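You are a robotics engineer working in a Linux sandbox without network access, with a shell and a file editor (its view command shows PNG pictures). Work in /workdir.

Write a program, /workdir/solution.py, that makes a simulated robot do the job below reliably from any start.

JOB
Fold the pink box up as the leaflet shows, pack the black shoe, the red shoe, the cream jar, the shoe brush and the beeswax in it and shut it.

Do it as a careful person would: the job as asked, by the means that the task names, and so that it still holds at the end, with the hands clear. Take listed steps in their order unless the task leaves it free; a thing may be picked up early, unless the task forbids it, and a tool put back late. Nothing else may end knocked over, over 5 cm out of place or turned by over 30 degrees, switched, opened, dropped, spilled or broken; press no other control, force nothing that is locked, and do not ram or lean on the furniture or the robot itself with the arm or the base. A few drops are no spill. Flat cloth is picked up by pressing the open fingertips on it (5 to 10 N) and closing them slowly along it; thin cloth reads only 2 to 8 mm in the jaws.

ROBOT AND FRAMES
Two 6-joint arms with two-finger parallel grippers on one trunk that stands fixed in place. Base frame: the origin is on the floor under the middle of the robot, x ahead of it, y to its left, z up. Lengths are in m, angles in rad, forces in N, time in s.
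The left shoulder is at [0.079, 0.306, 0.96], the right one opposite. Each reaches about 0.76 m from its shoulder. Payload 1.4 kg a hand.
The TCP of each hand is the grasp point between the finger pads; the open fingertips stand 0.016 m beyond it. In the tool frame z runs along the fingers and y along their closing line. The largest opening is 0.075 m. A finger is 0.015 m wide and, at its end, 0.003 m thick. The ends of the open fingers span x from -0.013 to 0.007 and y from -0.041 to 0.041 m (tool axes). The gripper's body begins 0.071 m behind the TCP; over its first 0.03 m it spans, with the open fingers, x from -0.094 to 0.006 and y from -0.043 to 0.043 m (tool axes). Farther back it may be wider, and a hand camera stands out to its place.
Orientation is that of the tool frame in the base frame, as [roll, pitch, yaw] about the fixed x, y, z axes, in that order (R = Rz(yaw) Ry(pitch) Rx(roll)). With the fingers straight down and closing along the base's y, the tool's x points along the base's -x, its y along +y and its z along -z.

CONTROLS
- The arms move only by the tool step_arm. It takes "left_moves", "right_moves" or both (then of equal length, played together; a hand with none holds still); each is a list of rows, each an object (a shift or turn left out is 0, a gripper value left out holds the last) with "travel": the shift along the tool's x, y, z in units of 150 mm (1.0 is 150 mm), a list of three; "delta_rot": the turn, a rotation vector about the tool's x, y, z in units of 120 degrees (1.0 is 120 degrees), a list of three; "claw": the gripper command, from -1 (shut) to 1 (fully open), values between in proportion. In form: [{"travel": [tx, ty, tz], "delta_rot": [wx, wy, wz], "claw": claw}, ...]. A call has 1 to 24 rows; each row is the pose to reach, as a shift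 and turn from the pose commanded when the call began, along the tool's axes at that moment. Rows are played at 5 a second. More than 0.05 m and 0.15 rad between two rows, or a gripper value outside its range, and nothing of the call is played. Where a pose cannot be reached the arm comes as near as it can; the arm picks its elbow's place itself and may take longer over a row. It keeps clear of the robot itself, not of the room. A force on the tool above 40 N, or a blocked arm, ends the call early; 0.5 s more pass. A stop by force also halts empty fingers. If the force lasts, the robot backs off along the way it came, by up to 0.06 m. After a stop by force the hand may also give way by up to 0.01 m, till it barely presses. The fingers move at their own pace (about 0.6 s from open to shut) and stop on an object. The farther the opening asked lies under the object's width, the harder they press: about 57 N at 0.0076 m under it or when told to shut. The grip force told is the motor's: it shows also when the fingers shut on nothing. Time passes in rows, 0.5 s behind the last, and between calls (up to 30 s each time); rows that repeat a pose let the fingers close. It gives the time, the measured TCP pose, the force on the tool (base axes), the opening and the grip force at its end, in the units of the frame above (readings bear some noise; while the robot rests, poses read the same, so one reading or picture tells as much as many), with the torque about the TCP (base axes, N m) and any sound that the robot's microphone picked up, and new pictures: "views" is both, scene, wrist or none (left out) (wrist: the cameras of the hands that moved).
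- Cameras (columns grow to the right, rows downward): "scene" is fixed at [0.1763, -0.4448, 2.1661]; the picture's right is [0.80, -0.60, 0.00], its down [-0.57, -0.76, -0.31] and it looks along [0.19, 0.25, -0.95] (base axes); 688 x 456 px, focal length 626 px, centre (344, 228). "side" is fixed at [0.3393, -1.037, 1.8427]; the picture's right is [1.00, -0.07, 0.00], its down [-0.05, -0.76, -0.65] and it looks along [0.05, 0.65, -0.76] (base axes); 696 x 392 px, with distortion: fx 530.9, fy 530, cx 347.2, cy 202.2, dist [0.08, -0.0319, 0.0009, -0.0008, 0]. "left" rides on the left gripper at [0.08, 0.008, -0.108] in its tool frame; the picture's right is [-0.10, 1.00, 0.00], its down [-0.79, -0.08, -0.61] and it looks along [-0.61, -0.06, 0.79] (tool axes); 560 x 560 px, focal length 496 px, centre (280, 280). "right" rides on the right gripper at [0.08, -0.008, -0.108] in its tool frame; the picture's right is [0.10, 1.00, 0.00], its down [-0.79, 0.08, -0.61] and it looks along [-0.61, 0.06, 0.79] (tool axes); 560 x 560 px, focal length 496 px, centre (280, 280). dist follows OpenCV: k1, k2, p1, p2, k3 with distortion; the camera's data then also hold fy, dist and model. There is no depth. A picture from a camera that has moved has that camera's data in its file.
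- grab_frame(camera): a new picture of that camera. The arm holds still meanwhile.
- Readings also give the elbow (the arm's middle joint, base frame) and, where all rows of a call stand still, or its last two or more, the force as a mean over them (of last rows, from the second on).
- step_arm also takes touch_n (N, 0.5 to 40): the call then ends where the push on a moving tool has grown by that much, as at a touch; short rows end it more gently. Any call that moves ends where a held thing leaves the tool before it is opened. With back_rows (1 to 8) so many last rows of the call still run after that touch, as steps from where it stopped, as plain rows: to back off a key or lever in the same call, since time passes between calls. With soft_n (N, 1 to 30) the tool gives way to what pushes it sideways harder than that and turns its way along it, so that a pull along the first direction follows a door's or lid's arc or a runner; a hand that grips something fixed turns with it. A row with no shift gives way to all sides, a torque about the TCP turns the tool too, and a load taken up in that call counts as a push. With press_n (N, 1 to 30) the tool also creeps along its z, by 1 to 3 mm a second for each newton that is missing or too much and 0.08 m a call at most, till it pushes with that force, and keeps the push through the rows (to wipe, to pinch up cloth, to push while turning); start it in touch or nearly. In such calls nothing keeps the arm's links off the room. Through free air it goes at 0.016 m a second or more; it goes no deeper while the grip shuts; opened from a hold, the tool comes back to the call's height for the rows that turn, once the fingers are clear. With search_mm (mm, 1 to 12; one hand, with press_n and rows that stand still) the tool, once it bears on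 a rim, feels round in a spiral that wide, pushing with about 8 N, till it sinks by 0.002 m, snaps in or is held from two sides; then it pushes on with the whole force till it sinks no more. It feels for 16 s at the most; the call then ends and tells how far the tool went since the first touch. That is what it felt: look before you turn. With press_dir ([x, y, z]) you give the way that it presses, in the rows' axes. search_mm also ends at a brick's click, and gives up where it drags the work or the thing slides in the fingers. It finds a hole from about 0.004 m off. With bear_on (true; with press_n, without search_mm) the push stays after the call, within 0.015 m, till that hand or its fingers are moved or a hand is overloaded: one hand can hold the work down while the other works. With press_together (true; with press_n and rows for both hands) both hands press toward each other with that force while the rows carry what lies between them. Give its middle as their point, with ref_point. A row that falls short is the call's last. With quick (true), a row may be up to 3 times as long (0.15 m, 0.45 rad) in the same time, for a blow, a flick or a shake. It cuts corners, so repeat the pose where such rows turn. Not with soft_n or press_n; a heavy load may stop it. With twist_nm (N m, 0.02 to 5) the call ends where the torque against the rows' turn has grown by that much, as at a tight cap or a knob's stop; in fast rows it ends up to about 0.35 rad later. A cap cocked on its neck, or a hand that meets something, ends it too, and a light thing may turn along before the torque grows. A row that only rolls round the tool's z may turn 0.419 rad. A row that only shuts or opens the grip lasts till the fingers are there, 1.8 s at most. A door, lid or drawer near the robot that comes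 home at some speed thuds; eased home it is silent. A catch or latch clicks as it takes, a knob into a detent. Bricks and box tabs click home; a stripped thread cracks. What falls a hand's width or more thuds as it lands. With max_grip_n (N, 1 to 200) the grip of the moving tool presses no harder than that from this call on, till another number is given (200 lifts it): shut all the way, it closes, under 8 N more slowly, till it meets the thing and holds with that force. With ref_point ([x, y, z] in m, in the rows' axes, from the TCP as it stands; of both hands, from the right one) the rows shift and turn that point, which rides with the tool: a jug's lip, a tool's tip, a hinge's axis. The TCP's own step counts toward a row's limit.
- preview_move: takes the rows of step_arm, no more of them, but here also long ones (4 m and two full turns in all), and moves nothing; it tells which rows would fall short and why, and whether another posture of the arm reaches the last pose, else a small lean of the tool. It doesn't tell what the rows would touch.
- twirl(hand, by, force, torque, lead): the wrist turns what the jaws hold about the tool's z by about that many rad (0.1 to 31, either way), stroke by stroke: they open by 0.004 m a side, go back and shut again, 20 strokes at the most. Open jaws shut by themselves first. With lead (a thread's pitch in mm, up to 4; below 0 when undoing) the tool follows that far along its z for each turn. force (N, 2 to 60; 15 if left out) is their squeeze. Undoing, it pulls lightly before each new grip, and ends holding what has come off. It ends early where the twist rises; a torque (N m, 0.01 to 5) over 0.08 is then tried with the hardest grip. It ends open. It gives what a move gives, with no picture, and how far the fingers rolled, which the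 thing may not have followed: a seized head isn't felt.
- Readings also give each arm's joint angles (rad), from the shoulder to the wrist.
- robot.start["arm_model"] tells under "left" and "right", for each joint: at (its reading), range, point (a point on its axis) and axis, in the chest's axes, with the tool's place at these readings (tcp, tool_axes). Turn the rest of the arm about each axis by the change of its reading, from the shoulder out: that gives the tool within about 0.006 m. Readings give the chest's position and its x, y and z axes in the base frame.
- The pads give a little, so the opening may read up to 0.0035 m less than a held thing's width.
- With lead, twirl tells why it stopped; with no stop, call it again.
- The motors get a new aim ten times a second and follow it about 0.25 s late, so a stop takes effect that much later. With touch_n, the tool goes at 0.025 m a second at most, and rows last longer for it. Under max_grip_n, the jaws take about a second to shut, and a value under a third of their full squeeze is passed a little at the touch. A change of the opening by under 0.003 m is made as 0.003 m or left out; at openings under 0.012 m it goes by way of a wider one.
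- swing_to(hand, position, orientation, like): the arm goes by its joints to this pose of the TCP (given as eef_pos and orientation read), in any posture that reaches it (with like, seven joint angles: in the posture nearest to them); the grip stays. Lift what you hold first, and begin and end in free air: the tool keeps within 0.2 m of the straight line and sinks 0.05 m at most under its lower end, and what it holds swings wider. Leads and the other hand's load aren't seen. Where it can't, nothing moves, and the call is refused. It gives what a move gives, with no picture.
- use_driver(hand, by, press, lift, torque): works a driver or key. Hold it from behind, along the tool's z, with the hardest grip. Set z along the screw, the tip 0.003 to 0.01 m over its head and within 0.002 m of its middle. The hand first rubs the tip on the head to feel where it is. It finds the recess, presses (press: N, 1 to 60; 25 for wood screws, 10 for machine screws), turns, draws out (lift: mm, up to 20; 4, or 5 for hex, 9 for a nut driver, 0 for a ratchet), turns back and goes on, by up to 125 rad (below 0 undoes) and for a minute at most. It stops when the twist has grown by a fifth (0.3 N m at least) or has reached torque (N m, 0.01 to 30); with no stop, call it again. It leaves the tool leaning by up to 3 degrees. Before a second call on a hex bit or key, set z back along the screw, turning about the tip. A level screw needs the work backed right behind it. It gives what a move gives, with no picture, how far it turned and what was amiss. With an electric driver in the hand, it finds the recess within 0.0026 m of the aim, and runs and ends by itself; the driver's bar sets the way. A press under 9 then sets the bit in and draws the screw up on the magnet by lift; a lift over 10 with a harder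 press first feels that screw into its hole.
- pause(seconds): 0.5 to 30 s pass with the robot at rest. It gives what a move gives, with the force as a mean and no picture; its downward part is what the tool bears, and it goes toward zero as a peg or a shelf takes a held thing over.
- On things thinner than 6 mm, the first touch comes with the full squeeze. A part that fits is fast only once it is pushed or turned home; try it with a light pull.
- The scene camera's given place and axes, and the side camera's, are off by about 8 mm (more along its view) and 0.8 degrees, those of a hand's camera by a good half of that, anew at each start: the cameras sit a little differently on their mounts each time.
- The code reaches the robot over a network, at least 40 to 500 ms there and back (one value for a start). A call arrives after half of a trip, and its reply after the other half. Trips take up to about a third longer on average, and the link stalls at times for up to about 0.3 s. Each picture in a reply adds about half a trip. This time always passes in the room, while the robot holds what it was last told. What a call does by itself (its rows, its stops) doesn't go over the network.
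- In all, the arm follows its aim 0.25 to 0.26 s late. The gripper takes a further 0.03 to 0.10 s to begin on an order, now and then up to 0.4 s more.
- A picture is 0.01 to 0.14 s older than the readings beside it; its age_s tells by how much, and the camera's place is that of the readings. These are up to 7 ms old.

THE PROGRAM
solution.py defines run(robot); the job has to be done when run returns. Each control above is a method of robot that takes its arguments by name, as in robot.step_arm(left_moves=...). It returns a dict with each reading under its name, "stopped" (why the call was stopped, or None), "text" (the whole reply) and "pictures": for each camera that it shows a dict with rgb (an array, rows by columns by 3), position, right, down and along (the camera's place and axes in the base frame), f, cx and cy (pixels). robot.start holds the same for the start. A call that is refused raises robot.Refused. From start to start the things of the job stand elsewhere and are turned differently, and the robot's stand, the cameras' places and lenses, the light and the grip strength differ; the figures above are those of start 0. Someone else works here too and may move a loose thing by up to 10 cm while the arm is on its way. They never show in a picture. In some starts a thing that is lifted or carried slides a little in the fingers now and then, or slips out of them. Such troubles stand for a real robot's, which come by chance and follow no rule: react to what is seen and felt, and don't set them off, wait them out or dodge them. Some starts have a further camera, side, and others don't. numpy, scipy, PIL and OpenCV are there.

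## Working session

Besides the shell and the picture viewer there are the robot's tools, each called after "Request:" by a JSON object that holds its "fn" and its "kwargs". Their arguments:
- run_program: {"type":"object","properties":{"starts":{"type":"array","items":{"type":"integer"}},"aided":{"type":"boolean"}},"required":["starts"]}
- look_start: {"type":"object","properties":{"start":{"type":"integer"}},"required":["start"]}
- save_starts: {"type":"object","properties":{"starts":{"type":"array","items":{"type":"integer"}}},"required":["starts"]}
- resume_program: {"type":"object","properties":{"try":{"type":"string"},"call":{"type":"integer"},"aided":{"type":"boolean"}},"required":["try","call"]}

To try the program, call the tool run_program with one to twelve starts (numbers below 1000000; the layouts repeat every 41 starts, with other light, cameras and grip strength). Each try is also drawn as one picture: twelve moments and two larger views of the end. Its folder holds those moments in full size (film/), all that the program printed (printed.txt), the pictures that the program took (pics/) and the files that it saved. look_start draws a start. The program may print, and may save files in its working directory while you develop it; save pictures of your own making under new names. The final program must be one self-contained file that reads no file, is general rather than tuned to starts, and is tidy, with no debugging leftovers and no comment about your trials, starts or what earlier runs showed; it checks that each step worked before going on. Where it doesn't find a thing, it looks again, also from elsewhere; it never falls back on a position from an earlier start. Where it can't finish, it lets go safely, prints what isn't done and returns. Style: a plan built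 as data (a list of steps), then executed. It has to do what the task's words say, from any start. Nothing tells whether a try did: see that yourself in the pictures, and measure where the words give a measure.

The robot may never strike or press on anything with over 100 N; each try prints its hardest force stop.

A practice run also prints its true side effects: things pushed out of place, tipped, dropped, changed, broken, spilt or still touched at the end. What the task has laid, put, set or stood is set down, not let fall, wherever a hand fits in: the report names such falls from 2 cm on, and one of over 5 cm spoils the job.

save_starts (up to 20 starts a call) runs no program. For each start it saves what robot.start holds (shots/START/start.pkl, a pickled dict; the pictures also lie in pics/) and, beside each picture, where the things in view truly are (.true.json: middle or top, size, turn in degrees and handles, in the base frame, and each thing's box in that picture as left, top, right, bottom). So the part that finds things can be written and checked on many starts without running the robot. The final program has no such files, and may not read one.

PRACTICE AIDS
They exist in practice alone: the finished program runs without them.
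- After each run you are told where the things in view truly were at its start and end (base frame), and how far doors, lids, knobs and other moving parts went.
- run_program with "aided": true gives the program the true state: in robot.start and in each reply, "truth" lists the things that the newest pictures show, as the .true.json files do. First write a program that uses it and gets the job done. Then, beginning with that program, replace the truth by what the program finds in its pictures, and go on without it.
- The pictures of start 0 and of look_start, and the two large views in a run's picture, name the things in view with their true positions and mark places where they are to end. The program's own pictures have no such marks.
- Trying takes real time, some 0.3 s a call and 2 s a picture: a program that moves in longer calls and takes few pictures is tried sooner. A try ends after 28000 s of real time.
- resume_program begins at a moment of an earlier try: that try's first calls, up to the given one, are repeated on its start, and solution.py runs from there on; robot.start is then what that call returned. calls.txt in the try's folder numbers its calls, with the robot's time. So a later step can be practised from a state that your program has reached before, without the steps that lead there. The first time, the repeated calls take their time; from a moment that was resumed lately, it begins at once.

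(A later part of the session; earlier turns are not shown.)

```bash
cd /workdir; python3 - <<'E'
p='src/k_run.py'; s=open(p).read()
a=s.index('class Prepare:'); b=s.index('def choose_station')
s=s[:a]+'''class Calibrate:
    """A step that gives an arm its bearings, and with it the camera over the table."""

    def __init__(self, hand):
        self.hand = hand

    def done(self, cell):
        return cell.arms[self.hand].calibrated

    def perform(self, cell):
        survey(cell, surroundings=True)
        calibrate(cell, self.hand)
        survey(cell, surroundings=True)


def setbacks_at(cell, box):
    return sum((apart(box, other) < (35, 20)).all() for other in cell.setbacks)


'''+s[b:]
s=s.replace("def choose_station(cell, planners, shunned):","def choose_station(cell, planners):")
s=s.replace("    best, rated = [-np.inf, None], set()\n","    best = [-np.inf, None]\n")
s=s.replace('''        return ((way > (1, 1)).any() * (0.15 + way[0] / 1000 + way[1] / 300 + 0.1 * in_the_way) + max(overhang, 0) / 300
                + sum((apart(box, other) < (35, 20)).all() for other in shunned) ** 2 * 0.15)''','''        moving = 0.15 + way[0] / 1000 + way[1] / 300 + 0.1 * in_the_way
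        return moving * (box is not here) + max(overhang, 0) / 300 + 0.15 * setbacks_at(cell, box) ** 2''')
a=s.index('def advance(')
s=s[:a]+'''def in_turn(cell, steps):
    steps[0].perform(cell)


def easiest_first(cell, steps):
    """Do one of a stage's open steps, after moving the box if none is easy where it is."""
    def best_here():
        options = [(*planner(cell.world.box(), 0.0), step) for step, planner in planners.items() if step.ready(cell)]
        return max(options, key=lambda option: min(option[0], EASY + 4), default=(0, [], None))

    planners, cell.station = {step: step.planner(cell) for step in steps}, cell.world.box()
    score, ways, step = best_here()
    if score < EASY or setbacks_at(cell, cell.station) > 1:
        cell.station = choose_station(cell, planners)
        bring_box(cell, cell.station)
        planners = {step: step.planner(cell) for step in steps}
        score, ways, step = best_here()
    expect(ways, "the arms cannot reach what is to be done")
    note(step, score, ways)  #D
    step.perform(cell, ways)
    survey(cell)


LIFTS = [Fold(f"{end} side", lift_side_ways, lift_side, 25) for end in ENDS]
PLAN = [
    ("calibrate the arms", in_turn, [Calibrate(hand) for hand in HANDS]),
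    ("fold up the sides", easiest_first, LIFTS + [Fold(lift.name, bend_side_ways, bend_side, 72, after=lift) for lift in LIFTS]),
    ("fold the four ears in", easiest_first,
     [Fold(f"{end} {which} ear", ear_ways, turn_flap, 70) for which in ("front", "back") for end in ENDS]),
    ("fold the front wall up, over and into its slots", easiest_first, [Fold("front wall", roll_ways, roll_front, 80, turning="inner wall")]),
    ("raise the back wall with the lid", easiest_first, [Fold("back wall", raise_lid_ways, raise_lid, 20)]),
    ("fold the lid's wings in", easiest_first, [Fold(f"{end} wing", wing_ways, turn_flap, 70) for end in ENDS]),
    ("fold the lid's flap in", easiest_first, [Fold("lid flap", flap_ways, turn_flap, 45)]),
    ("pack the things", easiest_first, [Pack(name) for name in THINGS]),
    ("shut the lid", easiest_first, [Fold("lid", shut_ways, shut_lid, 80)]),
]


def finish(cell, advance, steps):
    """Work at a stage till all its steps are seen to be done, or patience runs out. Tells which."""
    cell.setbacks, troubles = [], (Stuck, cell.robot.Refused)
    for _ in range(len(steps) + PATIENCE):
        if all(step.done(cell) for step in steps):
            break
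        try:
            advance(cell, [step for step in steps if not step.done(cell)])
        except troubles as trouble:
            print("Setback:", trouble)
            cell.setbacks.append(cell.station)
            withdraw(cell)
            with contextlib.suppress(*troubles):
                survey(cell)
    return all(step.done(cell) for step in steps)


def run(robot):
    cell = Cell(robot)
    cell = begin(robot)  #D
    for index, (title, advance, steps) in enumerate(PLAN):
        if skip(cell, index, title): continue  #D
        if not finish(cell, advance, steps):
            withdraw(cell)
            print("Not done:", "; ".join(stage[0] for stage in PLAN[index:]))
            return
    print("The box is folded, packed and shut.")


'''
open(p,'w').write(s)
p='src/c_arm.py'; s=open(p).read()
s=s.replace("        self.clicks, self.setbacks = 0, []\n","        self.clicks, self.station, self.setbacks = 0, self.world.box(), []\n")
open(p,'w').write(s)
E
cat > dev.py <<'E'
import pickle, base64, sys, time
np.set_printoptions(precision=1, suppress=True, linewidth=200)
SHORT = {'pink box '+k: v for k, v in {'left side':'SL','right side':'SR','left front ear':'FL','right front ear':'FR','left back ear':'BL','right back ear':'BR','front wall':'FW','wall top':'WT','inner wall':'IW','back wall':'BW','lid':'LID','left lid wing':'WL','right lid wing':'WR','lid flap':'FLAP'}.items()}
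class DEV: truth = {}; seen = []; calls = 0; cell = None; resume = None; stage = 0; until = 99; log = None; views = True; t0 = time.process_time()
_print = print
def print(*a, **k):
    """Everything goes to log.txt; only the outline is printed."""
    if DEV.log is None: DEV.log = open('log.txt', 'w')
    _print(*a, file=DEV.log, flush=True)
    if not str(a[0]).startswith(('  ', ' ', '==', 'CHECK')): _print(*a)
def _take(r):
    if r.get('truth'): DEV.seen = [t['name'] for t in r['truth']]
    for t in r.get('truth') or []: DEV.truth[t['name']] = t
_call = Cell.call
def _devcall(s, name, **a):
    DEV.calls += 1; DEV.cell = s
    try: r = _call(s, name, **a)
    except s.robot.Refused as e: print('  REFUSED', DEV.calls, name, str(e)[:200]); raise
    _take(r)
    for l in r['text'].split('\n'):
        if name != 'preview_move' and not l.startswith(('left_', 'right_', 'time', 'chest', 'taken', 'stops so far', 'left joints allow', 'right joints allow')) and l.strip(): print('  !!', DEV.calls, l[:200])
    return r
Cell.call = _devcall
_look = Cell.look
def _devlook(s, camera):
    v = _look(s, camera); w = s.world
    if DEV.views: pickle.dump(dict(camera=camera, focal=v.focal, centre=v.centre, mount=v.mount, joints=getattr(v, 'joints', None), gap=getattr(v, 'gap', None), state=w.state, cov=w.covariance.astype(np.float64), truth=dict(DEV.truth), seen=DEV.seen, call=DEV.calls, things=dict(s.things), packed=dict(s.packed), png=cv2.imencode('.png', v.raw)[1]), open('view_%04d.pkl' % DEV.calls, 'wb'))
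    return v
Cell.look = _devlook
_vinit = View.__init__
def _devview(s, camera, picture, arm=None): _vinit(s, camera, picture, arm); s.raw = picture['rgb']
View.__init__ = _devview
_see_box = World.see_box
def _devsee(s, view, *a):
    r = _see_box(s, view, *a); print('    see', DEV.calls, view.camera, '%.2f' % r); return r
World.see_box = _devsee
def now(name):
    k = 'pink box '+name.replace(' wing', ' lid wing'); return DEV.truth[k]['now'] if k in DEV.seen else np.nan
def hinges(): return ' '.join('%s%.0f' % (v, DEV.truth[k]['now']) for k, v in SHORT.items() if k in DEV.seen and abs(DEV.truth[k]['now']) > 1.5)
def believed(w): return ' '.join('%s%.0f' % (v, w.angle(k[9:].replace('lid wing', 'wing'))) for k, v in SHORT.items() if abs(w.angle(k[9:].replace('lid wing', 'wing'))) > 1.5)
def truebox():
    b = DEV.truth.get('pink box'); return '%.0f %.0f z%.0f yaw%.0f t%s' % (*np.array(b['centre'])*1000, b['yaw'], b['tilt']) if b else ''
def thing_errors(cell):
    poses = {**cell.things, **{n: cell.world.box() @ p for n, p in cell.packed.items()}}
    return ' '.join('%s%s' % (n[:3], np.round(p[:2, 3] - np.array(DEV.truth[n]['centre'][:2]) * 1000).astype(int)) for n, p in poses.items() if n in DEV.seen)
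def checkpoint(cell, name):
    d = dict(world=cell.world.__dict__, arms={h: {k: (v.__dict__ if k == 'goal' else v) for k, v in a.__dict__.items() if k != 'cell'} for h, a in cell.arms.items()}, calls=DEV.calls, stage=DEV.stage, truth=DEV.truth, extra={k: v for k, v in cell.__dict__.items() if k not in ('robot', 'readings', 'world', 'arms')})
    pickle.dump(d, open('ck_%s.pkl' % name, 'wb')); print('CHECKPOINT', name, 'call', DEV.calls, 't%.0f' % cell.readings['time'], 'cpu%.0f' % (time.process_time() - DEV.t0))
def begin(robot):
    _take(robot.start); cell = Cell(robot); DEV.cell = cell
    if DEV.resume:
        d = pickle.loads(base64.b64decode(DEV.resume)); cell.world.__dict__.update(d['world']); DEV.calls = d['calls']; DEV.stage = d.get('stage', 0); DEV.truth = {**d['truth'], **DEV.truth}; cell.__dict__.update(d['extra'])
        for h, a in d['arms'].items():
            g = Pose(None); g.__dict__.update(a['goal']); cell.arms[h].__dict__.update(a, goal=g)
    return cell
def skip(cell, index, title):
    if index < DEV.stage or index > DEV.until: return True
    DEV.stage = index; print('== STAGE', index, title)
_easiest = easiest_first
def _deveasiest(cell, steps):
    checkpoint(cell, '%04d' % DEV.calls); return _easiest(cell, steps)
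PLAN = [(t, _deveasiest if a is _easiest else a, s) for t, a, s in PLAN]
def note(step, score, ways):
    def par(way): return type(way).__name__ + ' ' + way.arm.hand[0] + str({k: round(float(v)) for k, v in way.__dict__.items() if k in ('sense', 'pitch', 'along', 'ahead', 'skew')}).replace("'", '').replace(': ', '')
    print('== DO', step.name, 'score %.0f' % score, 'at', DEV.cell.world.state[:3], *map(par, ways))
def show(tag, f):
    if hasattr(f, 'place'): print(' ', DEV.calls, tag, 'tip', f.place(), 'P', f.arm.push() @ f.frame[:3,:3], 'g%.0f' % f.arm.gap(), hinges())
    else: print(' ', DEV.calls, tag, 'miss', (f.arm.tool()-f.arm.goal.tool)[:3,3], 'P', f.arm.push(), 'g%.0f' % f.arm.gap(), hinges())
E
sed -i 's/print("  survey", world.state\[:3\], "|", truebox(), hinges(), "missing", missing, thing_errors(cell))/print("  survey", world.state[:3], believed(world), "|", truebox(), hinges(), "missing", missing, thing_errors(cell))/' src/e_start.py
cat > dryrun.py <<'E'
# python3 dryrun.py N [N...]: the whole plan against an ideal robot, with the surroundings seen in saved start N
import pickle, sys, time, os, traceback
src = ''.join(open('/workdir/src/' + f).read() for f in sorted(os.listdir('/workdir/src')) if f.endswith('.py')) + open('/workdir/dev.py').read()
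open('/tmp/dry_src.py', 'w').write(src); exec(compile(src, '/tmp/dry_src.py', 'exec'))
verbose = os.environ.get('V')
class R:
    class Refused(Exception): pass
_rp = Arm.read_pose
Arm.read_pose = lambda s: forward(s.hand, s.plan(s.goal)[0]) if hasattr(s, 'trim') else _rp(s)
Arm.gap = lambda s: max(s.goal.gap, 2) if hasattr(s, 'trim') else 75
Arm.push = lambda s: s.goal.force
Arm.resume0 = Arm.resume
def _res(s):
    if not hasattr(s, 'trim'): s.resume0()
Arm.resume = _res
def fake(s, name, **a):
    DEV.calls += 1
    for k in ('left_moves', 'right_moves'):
        last = np.eye(4)
        for m in a.get(k, []):
            p = nudge(np.r_[np.array(m['travel'])*150, np.array(m['delta_rot'])*120]); d = inverse(last) @ p; last = p
            if not (np.linalg.norm(d[:3,3]) < 50 and np.linalg.norm(turn_of(d)) < 8.59): LOG.append('ROW TOO LONG %s %s %s' % (d[:3,3], turn_of(d), [f.name for f in traceback.extract_stack()[-6:-1]]))
    return dict(stopped=None, text='')
Cell.call = fake
LOG = []
def print(*a):
    if not str(a[0]).startswith((' ', 'CHECK')): LOG.append(' '.join(map(str, a)))
_survey = survey
def survey(cell, surroundings=False):
    if not len(cell.fixtures):
        cell.look = lambda c: View('scene', R.start['pictures']['scene']); _survey(cell, True); cell.look = lambda c: None
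        LOG.append('near %.0f left %.0f box %s %s' % (cell.near_edge, cell.left_edge, cell.world.state[:3], {n[:3]: np.round(place_of(p)).astype(int).tolist() for n, p in cell.things.items()}))
    park(cell)
def calibrate(cell, hand):
    for p in calibration_views(cell, hand, 14)[:7]: travel(cell.arms[hand], p)
    cell.arms[hand].calibrated = True
check_box = show = checkpoint = lambda *a: None
look_for = lambda cell, arm, name, expected: expected
def expect(c, t):
    if not c and any(k in t for k in ('no place', 'no way', 'cannot')): raise Stuck(t)
_withdraw = withdraw
def withdraw(cell):
    e = sys.exc_info()[2]
    if e: LOG.append('      at ' + ' '.join('%s:%d' % (f.name, f.lineno) for f in traceback.extract_tb(e)[2:]))
    for a in cell.arms.values(): a.load = None
    _withdraw(cell)
for n in sys.argv[1:]:
    R.start = pickle.load(open(f'/workdir/shots/{n}/start.pkl', 'rb')); LOG.clear(); DEV.calls = DEV.stage = 0
    t = time.time()
    try: run(R())
    except Exception: LOG.append(traceback.format_exc())
    open(f'/workdir/v/dry_{n}.txt', 'w').write('\n'.join(LOG) + '\n')
    if verbose: _print('\n'.join(LOG))
    sc = [int(l.split('score ')[1].split()[0]) for l in LOG if l.startswith('== DO')]
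    _print(n, LOG[-1][:60].strip(), '| calls', DEV.calls, 'cpu %.0f' % (time.time()-t), 'legs', sum('== leg' in l for l in LOG), 'aside', sum('== aside' in l for l in LOG), 'setbacks', sum('Setback' in l for l in LOG), 'long', sum('TOO LONG' in l for l in LOG), 'scores', *sc, flush=True)
E
export OMP_NUM_THREADS=1 OPENBLAS_NUM_THREADS=1; V=1 timeout 550 python3 dryrun.py 18 | cut -c1-220
```

```text
== STAGE 0 calibrate the arms
Traceback (most recent call last):
  File "/workdir/dryrun.py", line 50, in <module>
    try: run(R())
         ~~~^^^^^
  File "/tmp/dry_src.py", line 2263, in run
    if not finish(cell, advance, steps):
           ~~~~~~^^^^^^^^^^^^^^^^^^^^^^
  File "/tmp/dry_src.py", line 2248, in finish
    advance(cell, [step for step in steps if not step.done(cell)])
    ~~~~~~~^^^^^^^^^^^^^^^^^^^^^^^^^^^^^^^^^^^^^^^^^^^^^^^^^^^^^^^
  File "/tmp/dry_src.py", line 2204, in in_turn
    steps[0].perform(cell)
    ~~~~~~~~~~~~~~~~^^^^^^
  File "/tmp/dry_src.py", line 2156, in perform
    survey(cell, surroundings=True)
    ~~~~~~^^^^^^^^^^^^^^^^^^^^^^^^^
  File "/workdir/dryrun.py", line 31, in survey
    cell.look = lambda c: View('scene', R.start['pictures']['scene']); _survey(cell, True); cell.look = lambda c: None
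                                                                       ~~~~~~~^^^^^^^^^^^^
  File "/tmp/dry_src.py", line 1057, in survey
    missing = [name for name in THINGS if name not in cell.packed and not find_thing(cell, view, name)]
                                                                          ~~~~~~~~~~^^^^^^^^^^^^^^^^^^
  File "/tmp/dry_src.py", line 1041, in find_thing
    for centres, reach in [([cell.things[name][:2, 3]], 20)] * (name in cell.things) + [(tiles, 94)]:
                             ~~~~~~~~~~~^^^^^^
KeyError: 'black shoe'

18 Traceback (most recent call last):
  File "/workdir/dryrun.p | calls 2 cpu 0 legs 0 aside 0 setbacks 0 long 0 scores
```

```bash
cd /workdir; python3 - <<'E'
p='src/e_start.py'; s=open(p).read()
s=s.replace('''    for centres, reach in [([cell.things[name][:2, 3]], 20)] * (name in cell.things) + [(tiles, 94)]:
''','''    last = [([cell.things[name][:2, 3]], 20)] if name in cell.things else []
    for centres, reach in last + [(tiles, 94)]:
''')
open(p,'w').write(s)
E
export OMP_NUM_THREADS=1 OPENBLAS_NUM_THREADS=1; V=1 timeout 550 python3 dryrun.py 18 | cut -c1-220
```

```text
== STAGE 0 calibrate the arms
near 197 left 463 box [379.  -75.7  -2.2] {'bla': [474, 285, -176], 'red': [315, 340, 45], 'cre': [210, -373, 2]}
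== STAGE 1 fold up the sides
== station [380. -75.  75.] 3.59
== leg [379.  -75.7  -2.2] [380. -75.  75.] 17 of 17 [(array([105.,  88.]), 15), (array([-100., -140.]), 0)]
== DO left side score 22 at [380. -75.  75.] SideStroke r{sense1, along0, pitch0} Hold l{}
== DO right side score 22 at [380. -75.  75.] SideStroke l{sense-1, along0, pitch0} Hold r{}
== DO left side score 18 at [380. -75.  75.] Clamp r{sense1, along0, pitch-30}
== DO right side score 18 at [380. -75.  75.] Clamp l{sense-1, along0, pitch-30}
== STAGE 2 fold the four ears in
== DO right back ear score 19 at [380. -75.  75.] Grip l{pitch-90, sense-1, ahead50} Hold r{}
== station [390.  -75.   22.5] 2.67
== leg [380. -75.  75.] [390.  -75.   22.5] 12 of 12 right
== DO left front ear score 22 at [390.  -75.   22.5] Grip r{pitch-75, sense-1, ahead0} Hold l{}
== DO right front ear score 19 at [390.  -75.   22.5] Grip r{pitch60, sense-1, ahead50} Hold l{}
== DO left back ear score 18 at [390.  -75.   22.5] Grip r{pitch90, sense1, ahead50} Hold l{}
== STAGE 3 fold the front wall up, over and into its slots
== station [350.  -45.   -7.5] 0.70
== leg [390.  -75.   22.5] [350.  -45.   -7.5] 8 of 8 left
== DO front wall score 18 at [350.  -45.   -7.5] Roll r{sense1, along0, pitch20} Hold l{}
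== STAGE 4 raise the back wall with the lid
== DO back wall score 22 at [350.  -45.   -7.5] LidStroke l{sense-1, along0, pitch0} Pinch r{}
== aside black shoe 14 left [ 474.  285. -176.] [621. 399.   0.]
== STAGE 5 fold the lid's wings in
== station [410.   0.  90.] 1.43
== leg [350.  -45.   -7.5] [410.   0.  90.] 27 of 27 right
== DO right wing score 17 at [410.   0.  90.] Grip l{pitch40, sense1, ahead25} Pinch r{}
== DO left wing score 15 at [410.   0.  90.] Grip r{pitch-40, sense-1, ahead50} Pinch l{}
== STAGE 6 fold the lid's flap in
== station [470. -15.  90.] 0.79
== leg [410.   0.  90.] [470. -15.  90.] 5 of 5 left
== DO lid flap score 19 at [470. -15.  90.] Grip l{pitch-30, sense-1, ahead25} Pinch r{}
== STAGE 7 pack the things
== DO red shoe score 22 at [470. -15.  90.] Pick l{skew0} Place l{skew0}
== station [470. -15.  90.] 0.08
== DO cream jar score 7 at [470. -15.  90.] Pick r{skew0} Place r{skew0}
Setback: there is no place for the box at which the arms can go on
      at easiest_first:2217 choose_station:2199 expect:40
Setback: there is no place for the box at which the arms can go on
      at easiest_first:2217 choose_station:2199 expect:40
Setback: there is no place for the box at which the arms can go on
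      at easiest_first:2217 choose_station:2199 expect:40
Setback: there is no place for the box at which the arms can go on
      at easiest_first:2217 choose_station:2199 expect:40
Setback: there is no place for the box at which the arms can go on
      at easiest_first:2217 choose_station:2199 expect:40
Setback: there is no place for the box at which the arms can go on
      at easiest_first:2217 choose_station:2199 expect:40
Setback: there is no place for the box at which the arms can go on
      at easiest_first:2217 choose_station:2199 expect:40
Setback: there is no place for the box at which the arms can go on
      at easiest_first:2217 choose_station:2199 expect:40
Setback: there is no place for the box at which the arms can go on
      at easiest_first:2217 choose_station:2199 expect:40
Setback: there is no place for the box at which the arms can go on
      at easiest_first:2217 choose_station:2199 expect:40
Setback: there is no place for the box at which the arms can go on
      at easiest_first:2217 choose_station:2199 expect:40
Not done: pack the things; shut the lid
18 Not done: pack the things; shut the lid | calls 344 cpu 11 legs 5 aside 1 setbacks 11 long 0 scores 22 22 18 18 19 22 19 18 18 22 17 15 19 22 7
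```

```bash
cd /workdir; python3 - <<'E'
p='src/h_pack.py'; s=open(p).read()
a=s.index('def pack(cell'); b=s.index('class Space')
s=s[:a]+'''def transfer(cell, name, pick, place):
    """Take a thing into the box or to another place on the table."""
    pick_up(cell, name, pick)
    pose = set_down(cell, name, place)
    if pose[2, 3] > TABLE + CARD / 2:
        cell.packed[name] = inverse(cell.world.box()) @ pose
    else:
        cell.things[name] = pose


'''+s[b:]
a=s.index('def put_aside'); 
s=s[:a]+'''def ways_aside(cell, name, space):
    """The pick and place that take a thing out of a space: far from the table's middle, but in easy reach."""
    obstacles = cell.obstacles(name)
    goals = box_at(*grid(np.arange(cell.near_edge + 34, 600, 25), np.arange(cell.left_edge - 34, -600, -25), range(0, 180, 30)).T)
    points = apply(goals, thing_points(name)[::3])
    crowding = np.maximum(45 - cKDTree(obstacles).query(points, distance_upper_bound=50)[0].min(1), 0)
    reach = np.min([length(goals[:, :2, 3] - foot[:2, 3]) for foot in FOOT.values()], 0)
    costs = np.maximum(400 - length(goals[:, :2, 3] - (390, 0)), 0) / 15 + crowding / 4 + np.maximum(abs(reach - 340) - 120, 0) / 8
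    usable = (cell.inside_table(points).min(1) > 8) & (crowding < 25) & (space.floor.query(points[..., :2], distance_upper_bound=30)[0].min(1) > 24)
    transfers, best = Transfers(cell, name, obstacles), (-np.inf, [])
    for i in sorted(np.flatnonzero(usable), key=costs.__getitem__):
        if min(transfers.hope, 14) - costs[i] <= best[0]:
            break
        if space.room(points[i]) > 10:
            score, ways = transfers.best(goals[i], obstacles, max(best[0] + costs[i], 0))
            best = max(best, (min(score, 14) - costs[i] if ways else -np.inf, ways), key=lambda option: option[0])
    if best[1]: print("== aside", name, "%.0f" % best[0], best[1][0].arm.hand, place_of(cell.things[name]), place_of(best[1][1].frame))  #D
    return best[1]


def make_room(cell, space):
    """Put aside what lies in a space; tells whether anything did."""
    rooms = {name: space.room(apply(pose, thing_points(name))) for name, pose in cell.things.items()}
    crowding = sorted((name for name in rooms if rooms[name] < 0), key=rooms.get, reverse=True)
    for name in crowding:
        ways = ways_aside(cell, name, space)
        expect(ways, f"there is no place to put the {name} aside")
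        transfer(cell, name, *ways)
    return bool(crowding)


'''
s=s.replace('''        self.options = []
        for arm''','''        self.options, self.hope, self.easy = [], -np.inf, False
        for arm''')
s=s.replace('''place.kind in best], NOTHING)))
''','''place.kind in best], NOTHING)))
            for room, pick in best.values():
                self.hope, self.easy = max(self.hope, room - pick.cost), self.easy or (abs(pick.kind[1]) <= 15 and room > 7)
''')
open(p,'w').write(s)
p='src/k_run.py'; s=open(p).read()
s=s.replace('''        return lambda box, least: transfers.best(slot(cell, self.name, box), np.r_[cell.fixtures, apply(box, inside)], least)

    def perform(self, cell, ways):
        pack(cell, self.name, *ways)
''','''        nearer = functools.cache(lambda: ways_aside(cell, self.name, Space(cell, [])))

        def plan(box, least):
            score, ways = transfers.best(slot(cell, self.name, box), np.r_[cell.fixtures, apply(box, inside)], least)
            return (score, ways) if transfers.easy or score > EASY or not nearer() else (EASY, nearer())

        return plan

    def perform(self, cell, ways):
        transfer(cell, self.name, *ways)
''').replace('''    """A step that puts a thing into the box."""''','''    """A step that puts a thing into the box. One that lies out of easy reach is brought nearer first."""''')
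open(p,'w').write(s)
p='dryrun.py'; s=open(p).read()
s=s.replace('''        LOG.append('near''','''        T = {t['name']: t for t in json.load(open(f'/workdir/shots/{R.n}/pics/000_scene.true.json'))['things']}
        off = cell.world.state[:2] - np.array(T['pink box inside']['top'][:2]) * 1000
        cell.near_edge -= off[0]; cell.left_edge -= off[1]; cell.fixtures = cell.fixtures - (*off, 0); cell.world.state[:2] -= off
        for n in THINGS:
            t = T[n]; cell.things[n] = box_at(*(np.array(t['centre'][:2]) * 1000), t['yaw'] + (0 if t['size'][0] >= t['size'][1] else 90))
        cell.fixtures = cell.fixtures[cKDTree(cell.loose_points()).query(cell.fixtures * (1, 1, 0) + (0, 0, 755))[0] > 25]
        LOG.append('near''').replace("import pickle, sys","import json, pickle, sys").replace("    R.start = pickle","    R.n = n; R.start = pickle")
open(p,'w').write(s)
E
export OMP_NUM_THREADS=1 OPENBLAS_NUM_THREADS=1; nproc; (timeout 560 python3 dryrun.py $(seq 0 2 40) > /tmp/d0 &  timeout 560 python3 dryrun.py $(seq 1 2 40) > /tmp/d1; wait); sort -n /tmp/d0 /tmp/d1 | cut -c1-200
```

```text
1
0 Not done: pack the things; shut the lid | calls 485 cpu 13 legs 5 aside 13 setbacks 0 long 0 scores 21 17 20 22 19 17 18 16 13 16 17 15 19 17 12 12 12 12 12 12 12 12 12 12 12 12
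1 Not done: pack the things; shut the lid | calls 398 cpu 17 legs 7 aside 0 setbacks 9 long 0 scores 17 20 22 21 19 13 19 22 17 22 17 15 19 17 14 11 10 8
2 Not done: shut the lid | calls 568 cpu 19 legs 12 aside 2 setbacks 9 long 0 scores 19 22 19 17 19 22 19 18 18 22 17 15 19 20 17 11 10 8 20 20 19 19 19 19 18 18 16
3 Not done: pack the things; shut the lid | calls 398 cpu 17 legs 6 aside 8 setbacks 8 long 0 scores 22 22 18 18 17 19 22 16 17 22 17 15 19 22 13 12 12 10 7
4 The box is folded, packed and shut. | calls 570 cpu 22 legs 12 aside 3 setbacks 7 long 0 scores 17 20 22 21 19 13 18 22 17 22 17 15 16 20 20 16 10 4 19 19 19 19 19 19 19
5 Not done: pack the things; shut the lid | calls 500 cpu 16 legs 7 aside 15 setbacks 0 long 0 scores 19 22 19 17 19 22 19 18 18 22 17 15 19 20 17 12 12 12 12 12 12 12 12 12 12 12
6 The box is folded, packed and shut. | calls 584 cpu 18 legs 11 aside 8 setbacks 6 long 0 scores 21 17 20 22 19 17 17 22 16 18 17 15 19 20 14 12 20 12 16 4 18 18 18 18 20 20 19
7 Not done: pack the things; shut the lid | calls 406 cpu 19 legs 8 aside 3 setbacks 8 long 0 scores 19 22 19 17 19 22 19 18 18 22 17 15 19 17 12 14 16 11 11
8 Not done: pack the things; shut the lid | calls 525 cpu 75 legs 9 aside 16 setbacks 0 long 0 scores 21 18 21 22 22 18 17 22 18 22 17 15 19 22 20 12 12 12 12 12 12 12 12 12 12 12
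9 Not done: fold up the sides; fold the four ears in; fold the | calls 50 cpu 52 legs 12 aside 2 setbacks 12 long 0 scores
10 Not done: pack the things; shut the lid | calls 396 cpu 15 legs 8 aside 5 setbacks 9 long 0 scores 19 22 19 17 19 22 19 18 17 22 17 15 19 20 17 12 11 8
11 Not done: pack the things; shut the lid | calls 413 cpu 18 legs 8 aside 6 setbacks 8 long 0 scores 21 21 18 18 17 18 22 16 17 20 17 15 19 20 15 12 14 11
12 The box is folded, packed and shut. | calls 501 cpu 13 legs 10 aside 1 setbacks 4 long 0 scores 19 22 19 17 19 22 19 18 18 22 17 15 16 17 13 13 11 6 18 19 19 19 19
13 The box is folded, packed and shut. | calls 493 cpu 15 legs 9 aside 1 setbacks 4 long 0 scores 22 22 18 18 19 18 22 18 18 22 17 15 19 22 20 16 14 8 18 20 20 20 19
14 Not done: pack the things; shut the lid | calls 378 cpu 13 legs 6 aside 1 setbacks 9 long 0 scores 19 22 19 17 19 22 17 18 18 22 17 15 19 19 17 9 6 5
15 Not done: shut the lid | calls 578 cpu 19 legs 12 aside 3 setbacks 9 long 0 scores 22 22 20 18 13 18 22 19 16 19 17 15 19 22 20 16 10 4 19 18 19 19 19 19 19 19 19
16 Not done: shut the lid | calls 561 cpu 17 legs 12 aside 1 setbacks 9 long 0 scores 22 22 18 18 18 19 22 17 18 22 17 15 19 17 17 11 10 8 18 18 18 19 19 19 19 20 20
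17 The box is folded, packed and shut. | calls 500 cpu 14 legs 10 aside 2 setbacks 2 long 0 scores 17 20 22 21 19 13 19 18 17 22 17 15 19 17 13 11 10 8 20 20 19
18 Not done: shut the lid | calls 579 cpu 14 legs 11 aside 5 setbacks 9 long 0 scores 13 22 18 18 16 22 17 18 18 22 17 15 19 22 14 20 12 13 6 20 20 19 19 19 19 18 18 16
19 Not done: pack the things; shut the lid | calls 382 cpu 44 legs 7 aside 2 setbacks 9 long 0 scores 21 21 16 22 22 22 19 22 18 22 17 15 19 20 17 11 8
20 The box is folded, packed and shut. | calls 528 cpu 15 legs 10 aside 5 setbacks 4 long 0 scores 20 22 16 22 22 21 17 22 18 22 17 15 19 20 15 14 12 16 6 18 18 18 18 19
21 Not done: pack the things; shut the lid | calls 403 cpu 16 legs 9 aside 2 setbacks 9 long 0 scores 17 20 22 21 19 13 19 18 17 22 17 15 16 17 14 11 8
22 The box is folded, packed and shut. | calls 462 cpu 19 legs 10 aside 3 setbacks 0 long 0 scores 17 21 22 21 22 22 19 21 17 18 17 15 16 17 15 10 10 4 18
23 Not done: pack the things; shut the lid | calls 413 cpu 30 legs 6 aside 15 setbacks 5 long 0 scores 22 20 18 18 19 19 18 22 17 20 17 15 19 17 12 12 12 14 12 11 6
24 The box is folded, packed and shut. | calls 490 cpu 16 legs 7 aside 1 setbacks 4 long 0 scores 22 20 18 18 19 13 19 19 13 19 17 15 19 22 20 16 14 6 18 18 18 18 19
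25 Not done: pack the things; shut the lid | calls 369 cpu 31 legs 7 aside 2 setbacks 10 long 0 scores 21 21 17 17 17 17 22 19 17 22 17 15 19 17 10 9
26 The box is folded, packed and shut. | calls 460 cpu 18 legs 7 aside 1 setbacks 2 long 0 scores 20 21 15 22 22 21 17 22 18 22 17 15 19 15 13 11 10 8 20 20 19
27 Not done: shut the lid | calls 553 cpu 18 legs 11 aside 1 setbacks 9 long 0 scores 19 22 19 17 19 22 19 18 18 22 17 15 19 22 17 10 9 6 19 18 19 19 19 19 18 18 19
28 The box is folded, packed and shut. | calls 453 cpu 18 legs 8 aside 3 setbacks 0 long 0 scores 22 22 18 18 19 19 22 16 17 22 17 15 19 13 13 11 10 8 17
29 The box is folded, packed and shut. | calls 555 cpu 17 legs 10 aside 3 setbacks 6 long 0 scores 21 17 20 22 19 17 18 17 16 18 17 15 19 17 12 22 10 9 6 18 18 18 18 20 20 19
30 Not done: pack the things; shut the lid | calls 368 cpu 43 legs 6 aside 1 setbacks 9 long 0 scores 21 22 17 21 16 22 17 19 18 22 17 15 19 18 17 10 9
31 Not done: shut the lid | calls 584 cpu 16 legs 11 aside 4 setbacks 9 long 0 scores 21 22 20 18 19 22 20 17 18 22 17 15 18 14 12 16 9 8 4 20 20 19 19 19 19 18 18 16
32 Not done: calibrate the arms; fold up the sides; fold the fo | calls 2 cpu 38 legs 0 aside 0 setbacks 10 long 0 scores
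33 The box is folded, packed and shut. | calls 505 cpu 14 legs 9 aside 2 setbacks 4 long 0 scores 18 17 17 20 22 19 21 20 18 22 17 15 19 22 20 16 14 6 18 18 18 18 19
34 The box is folded, packed and shut. | calls 553 cpu 16 legs 12 aside 2 setbacks 6 long 0 scores 20 21 21 18 22 16 18 19 18 22 17 15 19 22 20 16 14 4 17 17 16 16 20 20 19
35 The box is folded, packed and shut. | calls 486 cpu 16 legs 8 aside 0 setbacks 4 long 0 scores 19 22 19 17 19 19 22 16 17 22 17 13 16 20 17 9 9 6 18 18 20 20 19
36 The box is folded, packed and shut. | calls 491 cpu 23 legs 8 aside 1 setbacks 4 long 0 scores 22 22 18 18 22 19 22 14 18 22 17 15 19 17 14 14 9 6 18 18 18 18 19
37 Not done: calibrate the arms; fold up the sides; fold the fo | calls 2 cpu 34 legs 0 aside 0 setbacks 10 long 0 scores
38 Not done: pack the things; shut the lid | calls 368 cpu 16 legs 6 aside 2 setbacks 10 long 0 scores 21 17 20 22 19 17 18 16 13 13 17 15 19 17 12 11 5
39 Not done: pack the things; shut the lid | calls 377 cpu 56 legs 7 aside 4 setbacks 9 long 0 scores 19 22 19 17 19 22 19 18 17 22 17 15 19 17 14 12 11
40 Not done: pack the things; shut the lid | calls 501 cpu 15 legs 6 aside 15 setbacks 0 long 0 scores 22 22 18 18 19 19 17 19 13 17 17 15 19 20 16 12 12 12 12 12 12 12 12 12 12 12
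```

```bash
cd /workdir; for n in 0 1 24; do echo "#### $n"; sed -n '/STAGE 7/,$p' v/dry_$n.txt | cut -c1-170 | head -24; done; echo; head -20 v/dry_9.txt | cut -c1-200; head -4 v/dry_32.txt v/dry_37.txt
```

```text
#### 0
== STAGE 7 pack the things
== aside shoe brush 8 right [ 709. -358.   14.] [ 327.1 -580.6   90. ]
== DO cream jar score 17 at [470. -15.  90.] Pick r{skew0} Place r{skew0}
== aside shoe brush 8 right [ 709. -358.   14.] [ 327.1 -580.6   90. ]
== DO shoe brush score 12 at [470. -15.  90.] Pick r{skew-15} Place r{skew0}
== aside shoe brush 6 right [ 327.1 -580.6   90. ] [ 327.1 -505.6   90. ]
== DO shoe brush score 12 at [470. -15.  90.] Pick r{skew0} Place r{skew0}
== aside shoe brush 6 right [ 327.1 -505.6   90. ] [ 327.1 -505.6   90. ]
== DO shoe brush score 12 at [470. -15.  90.] Pick r{skew0} Place r{skew0}
== aside shoe brush 6 right [ 327.1 -505.6   90. ] [ 327.1 -505.6   90. ]
== DO shoe brush score 12 at [470. -15.  90.] Pick r{skew0} Place r{skew0}
== aside shoe brush 6 right [ 327.1 -505.6   90. ] [ 327.1 -505.6   90. ]
== DO shoe brush score 12 at [470. -15.  90.] Pick r{skew0} Place r{skew0}
== aside shoe brush 6 right [ 327.1 -505.6   90. ] [ 327.1 -505.6   90. ]
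== DO shoe brush score 12 at [470. -15.  90.] Pick r{skew0} Place r{skew0}
== aside shoe brush 6 right [ 327.1 -505.6   90. ] [ 327.1 -505.6   90. ]
== DO shoe brush score 12 at [470. -15.  90.] Pick r{skew0} Place r{skew0}
== aside shoe brush 6 right [ 327.1 -505.6   90. ] [ 327.1 -505.6   90. ]
== DO shoe brush score 12 at [470. -15.  90.] Pick r{skew0} Place r{skew0}
== aside shoe brush 6 right [ 327.1 -505.6   90. ] [ 327.1 -505.6   90. ]
== DO shoe brush score 12 at [470. -15.  90.] Pick r{skew0} Place r{skew0}
== aside shoe brush 6 right [ 327.1 -505.6   90. ] [ 327.1 -505.6   90. ]
== DO shoe brush score 12 at [470. -15.  90.] Pick r{skew0} Place r{skew0}
== aside shoe brush 6 right [ 327.1 -505.6   90. ] [ 327.1 -505.6   90. ]
#### 1
== STAGE 7 pack the things
== DO cream jar score 17 at [470. -15.  90.] Pick r{skew0} Place r{skew0}
== station [420.   0.  90.] 1.42
== leg [470. -15.  90.] [420.   0.  90.] 4 of 4 left
== DO red shoe score 14 at [420.   0.  90.] Pick l{skew-15} Place l{skew0}
== station [420.   0.  90.] 0.70
== DO beeswax score 11 at [420.   0.  90.] Pick r{skew0} Place r{skew0}
== station [420.   0.  90.] 0.38
== DO shoe brush score 10 at [420.   0.  90.] Pick r{skew-15} Place r{skew0}
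Setback: the right arm cannot reach its place
      at easiest_first:2237 perform:2158 transfer:1810 pick_up:1776 move:460 move:520 <genexpr>:520 row_count:443
== station [420.   0.  90.] -0.04
== DO black shoe score 8 at [420.   0.  90.] Pick l{skew0} Place l{skew0}
Setback: there is no place for the box at which the arms can go on
      at easiest_first:2231 choose_station:2213 expect:46
Setback: there is no place for the box at which the arms can go on
      at easiest_first:2231 choose_station:2213 expect:46
Setback: there is no place for the box at which the arms can go on
      at easiest_first:2231 choose_station:2213 expect:46
Setback: there is no place for the box at which the arms can go on
      at easiest_first:2231 choose_station:2213 expect:46
Setback: there is no place for the box at which the arms can go on
      at easiest_first:2231 choose_station:2213 expect:46
Setback: there is no place for the box at which the arms can go on
#### 24
== STAGE 7 pack the things
== DO red shoe score 22 at [470. -15.  90.] Pick l{skew0} Place l{skew0}
== DO beeswax score 20 at [470. -15.  90.] Pick r{skew0} Place r{skew0}
== DO cream jar score 16 at [470. -15.  90.] Pick r{skew0} Place r{skew0}
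== DO shoe brush score 14 at [470. -15.  90.] Pick r{skew0} Place r{skew0}
== station [470. -15.  90.] 0.04
== DO black shoe score 6 at [470. -15.  90.] Pick l{skew0} Place l{skew0}
== STAGE 8 shut the lid
== station [470.  -15.  142.5] 0.68
== leg [470. -15.  90.] [470.  -15.  142.5] 12 of 12 right
== DO lid score 18 at [470.  -15.  142.5] Sweep r{} Pinch l{} Tuck r{} Shoehorn l{sense-1, along0, pitch-30}
Setback: the right arm cannot reach its place
      at easiest_first:2237 perform:2129 shut_lid:2102 lower_lid:2072 move:460 move:520 <genexpr>:520 row_count:443
== DO lid score 18 at [470.  -15.  142.5] Sweep r{} Pinch l{} Tuck r{} Shoehorn l{sense-1, along0, pitch-30}
Setback: the right arm cannot reach its place
      at easiest_first:2237 perform:2129 shut_lid:2102 lower_lid:2072 move:460 move:520 <genexpr>:520 row_count:443
== station [450.  -45.  142.5] 0.81
== leg [470.  -15.  142.5] [450.  -45.  142.5] 3 of 3 left
== DO lid score 18 at [450.  -45.  142.5] Sweep r{} Pinch l{} Tuck r{} Shoehorn l{sense-1, along0, pitch-30}
Setback: the right arm cannot reach its place
      at easiest_first:2237 perform:2129 shut_lid:2102 lower_lid:2072 move:460 move:520 <genexpr>:520 row_count:443
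== DO lid score 18 at [450.  -45.  142.5] Sweep r{} Pinch l{} Tuck r{} Shoehorn l{sense-1, along0, pitch-30}
Setback: the right arm cannot reach its place
      at easiest_first:2237 perform:2129 shut_lid:2102 lower_lid:2072 move:460 move:520 <genexpr>:520 row_count:443

== STAGE 0 calibrate the arms
near 178 left 474 box [ 335.  -151.   -15.3] {'bla': [217, 212, 101], 'cre': [243, -359, 52], 'sho': [330, -414, -74], 'bee': [479, -360, 32], 'red': [358, 228, 13]}
== STAGE 1 fold up the sides
== station [320. 120. -75.] 3.18
== leg [ 335.  -151.   -15.3] [320. 120. -75.] 28 of 28 [(array([-95., 215.]), 0), (array([105., -91.]), 0)]
== aside red shoe 14 left [358. 228.  13.] [486.9 415.4 150. ]
Setback: there is no place to put the black shoe aside
      at easiest_first:2232 bring_box:1994 make_room:1859 expect:46
== station [370.   75.   82.5] 3.20
== leg [ 335.  -151.   -15.3] [375.  120.   43.4] 27 of 38 [(array([ 95., 130.]), 15), (array([ 100., -140.]), 30)]
== aside red shoe 10 left [486.9 415.4 150. ] [536.9 415.4 150. ]
Setback: there is no place to put the black shoe aside
      at easiest_first:2232 bring_box:1994 make_room:1859 expect:46
== station [370.  120.   82.5] 3.15
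== leg [ 335.  -151.   -15.3] [375.  120.   43.4] 27 of 36 [(array([ 95., 130.]), 15), (array([ 100., -140.]), 30)]
Setback: there is no place to put the black shoe aside
      at easiest_first:2232 bring_box:1994 make_room:1859 expect:46
== station [300.  150.  -67.5] 3.25
== leg [ 335.  -151.   -15.3] [300.  150.  -67.5] 28 of 28 [(array([-85., 252.]), 0), (array([105., -91.]), 0)]
Setback: there is no place to put the black shoe aside
==> v/dry_32.txt <==
== STAGE 0 calibrate the arms
Setback: the box cannot be made out
      at perform:2171 survey:31 survey:1055 find_box:1035
Setback: the box cannot be made out

==> v/dry_37.txt <==
== STAGE 0 calibrate the arms
Setback: the leaflet cannot be made out
      at perform:2171 survey:31 survey:1062
Setback: the leaflet cannot be made out
```

```bash
cd /workdir; python3 - <<'E'
p='src/h_pack.py'; s=open(p).read()
s=s.replace("return [self.at(height, self.width + 8) for height in (HOVER, 35, 0)]","return [self.at(height, self.width + 2) for height in (HOVER, 35, 0)]")
s=s.replace("def best(self, goal, obstacles, least):","def best(self, goal, obstacles, least, spare):").replace("obstacles, spare=8):","obstacles, spare):")
s=s.replace("max(best[0] + costs[i], 0))","max(best[0] + costs[i], 0), -10)")
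s=s.replace("arm.move(pick.at(15, 0.0), pick.at(50, 0.0), step=15, holding=True)","arm.move(pick.at(15, 0.0, True), pick.at(50, 0.0, True), step=15, holding=True)")
s=s.replace("        cell.things[name] = pose\n","        cell.things[name] = pose\n        cell.put_aside.add(name)\n")
open(p,'w').write(s)
p='src/c_arm.py'; s=open(p).read()
s=s.replace("self.fixtures, self.things, self.packed = NOTHING, {}, {}","self.fixtures, self.things, self.packed, self.put_aside = NOTHING, {}, {}, set()")
open(p,'w').write(s)
p='src/k_run.py'; s=open(p).read()
s=s.replace("apply(box, inside)], least)\n            return (score, ways) if transfers.easy or score > EASY or not nearer() else (EASY, nearer())","apply(box, inside)], least, 12)\n            return (score, ways) if score > EASY or handy or not nearer() else (EASY, nearer())")
s=s.replace("        nearer = functools.cache(","        handy = transfers.easy or self.name in cell.put_aside\n        nearer = functools.cache(")
open(p,'w').write(s)
p='src/j_shut.py'; s=open(p).read()
a=s.index("        return [Pose(shift(z=60) @ start.tool"); b=s.index("class Shoehorn")
s=s[:a]+'''        return [[Pose(shift(z=60) @ start.tool, self.GAP), start, self.behind(70), self.behind(98), self.hooked(78)],
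                [self.hooked(56), self.hooked(36), self.on_lid(31, -12), self.on_lid(28, 15), self.on_lid(0, 0, 0, 13)],
                [self.on_lid(26), self.on_lid(8, 45, -3.5, 12)]][self.phase]


'''+s[b:]
s=s.replace('''    def __init__(self, angles):
        self.frame, self.rest = crease_frame(angles, "back wall"), angles["back wall"] + angles["lid"]''','''    def __init__(self, angles, phase):
        self.frame, self.rest, self.phase = crease_frame(angles, "back wall"), angles["back wall"] + angles["lid"], phase''')
a=s.index("    return [(Ways([Sweep(angles)]"); b=s.index("def lower_lid")
s=s[:a]+'''    helps = (Ways(front_pinches(-100, -70, 70, 100), surface({**angles, "back wall": 90, "lid": 12}, FRONT)), None,
             Ways(horns, surface({**angles, "back wall": 90, "lid": 64}, FRONT + ["lid flap"])))
    return [(Ways([Sweep(angles, phase)], walls), help) for phase, help in enumerate(helps)]


'''+s[b:]
s=s.replace("def shut_lid(cell, _, sweep, pinch, __, horn):\n    world, before = cell.world, cell.world.box()","def shut_lid(cell, _, sweep, pinch, *later):\n    world, before, horn = cell.world, cell.world.box(), later[-1]")
open(p,'w').write(s)

p='dryrun.py'; s=open(p).read()
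a=s.index("        cell.look = lambda c: View"); b=s.index("        LOG.append('near")
s=s[:a]+'''        truth_world(cell, R.n)
'''+s[b:]
s=s.replace("_survey = survey\n",'''def truth_world(cell, n):
    T = {t['name']: t for t in json.load(open(f'/workdir/shots/{n}/pics/000_scene.true.json'))['things']}
    cell.near_edge, cell.left_edge, leaf, _ = pickle.load(open('/workdir/v/layouts.pkl', 'rb'))[int(n) if int(n) != 37 else 1]
    b = T['pink box inside']; cell.world.state[:3] = b['top'][0] * 1000, b['top'][1] * 1000, b['yaw']
    lasts = [(cell.near_edge + x, cell.left_edge + y) for x in (135, 280) for y in (-902, -990, -1075)]
    cell.fixtures = np.concatenate([apply(box_at(*leaf), LEAFLET)] + [apply(box_at(*l, 0), grid(range(-40, 41, 10), range(-24, 25, 8), (2, 28, 55))) for l in (lasts[:3] + lasts[4:])])
    for k in THINGS:
        t = T[k]; cell.things[k] = box_at(*(np.array(t['centre'][:2]) * 1000), t['yaw'] + (0 if t['size'][0] >= t['size'][1] else 90))
    cell.look = lambda c: None
''').replace("for n in sys.argv[1:]:","for n in sys.argv[1:] if __name__ == '__main__' else ():")
open(p,'w').write(s)
E
cat > /tmp/t.py <<'E'
import sys; sys.path.insert(0,'/workdir')
from dryrun import *
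import dryrun
R.start = pickle.load(open(f'/workdir/shots/18/start.pkl', 'rb'))
for n in range(41):
    cell=Cell(R()); truth_world(cell,n)
    for k in THINGS:
        t=Transfers(cell,k,cell.obstacles(k))
        if t.hope<10 or not t.easy:
            t0=Transfers(cell,k,NOTHING)
            dryrun._print(n,k,place_of(cell.things[k]),'hope %.0f'%t.hope,t.easy,'free %.0f'%t0.hope, 'near',cell.near_edge,'left',cell.left_edge)
E
export OMP_NUM_THREADS=1; python3 /tmp/t.py
```

```text
0 shoe brush [ 709. -358.   14.] hope 8 False free 8 near 291.0 left 355.0
3 black shoe [668. 235. -74.] hope 6 False free 10 near 289.0 left 455.0
3 beeswax [ 681. -281.  173.] hope 8 False free 18 near 289.0 left 455.0
6 red shoe [589. 224. -32.] hope 19 False free 19 near 285.0 left 303.0
6 cream jar [ 662. -381.   91.] hope 18 False free 18 near 285.0 left 303.0
6 shoe brush [ 430. -528.   16.] hope 3 True free 22 near 285.0 left 303.0
7 shoe brush [ 620. -454.   29.] hope 18 False free 18 near 239.0 left 303.0
9 black shoe [217. 212. 101.] hope -1 True free -1 near 179.0 left 353.0
10 shoe brush [ 638. -334.  -92.] hope 0 False free 0 near 187.0 left 355.0
11 shoe brush [ 573. -453.   -2.] hope 19 False free 19 near 291.0 left 355.0
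18 cream jar [ 199. -373.   26.] hope 7 False free 7 near 185.0 left 461.0
19 shoe brush [ 393. -477.  -14.] hope -9 False free 22 near 245.0 left 363.0
20 cream jar [ 617. -480. -115.] hope 18 False free 18 near 239.0 left 313.0
21 red shoe [195. 190. 101.] hope -inf False free -inf near 171.0 left 307.0
23 black shoe [ 658.  181. -140.] hope 14 False free 14 near 287.0 left 357.0
23 red shoe [477. 314.   2.] hope 6 False free 6 near 287.0 left 357.0
23 shoe brush [ 365. -484.    2.] hope 2 False free 22 near 287.0 left 357.0
23 beeswax [ 628. -458.  169.] hope 12 False free 18 near 287.0 left 357.0
25 black shoe [ 669.  199. -101.] hope -inf False free -inf near 287.0 left 305.0
29 red shoe [621. 138. -24.] hope 17 False free 18 near 289.0 left 355.0
30 black shoe [363. 273.  14.] hope 4 True free 22 near 187.0 left 405.0
30 red shoe [368. 351. 177.] hope 1 False free 17 near 187.0 left 405.0
31 red shoe [336. 310.  -1.] hope 9 True free 10 near 159.0 left 357.0
31 cream jar [ 211. -376.  161.] hope 7 False free 20 near 159.0 left 357.0
36 black shoe [288. 218. 178.] hope 8 True free 22 near 187.0 left 363.0
37 red shoe [190. 173.  96.] hope -inf False free -inf near 157.0 left 305.0
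38 red shoe [581. 286.  21.] hope -inf False free -inf near 289.0 left 309.0
38 shoe brush [ 690. -385.  -62.] hope 8 False free 8 near 289.0 left 309.0
39 black shoe [ 340.  236. -168.] hope 9 True free 22 near 185.0 left 353.0
39 red shoe [389. 316.  -3.] hope -4 False free -2 near 185.0 left 353.0
```

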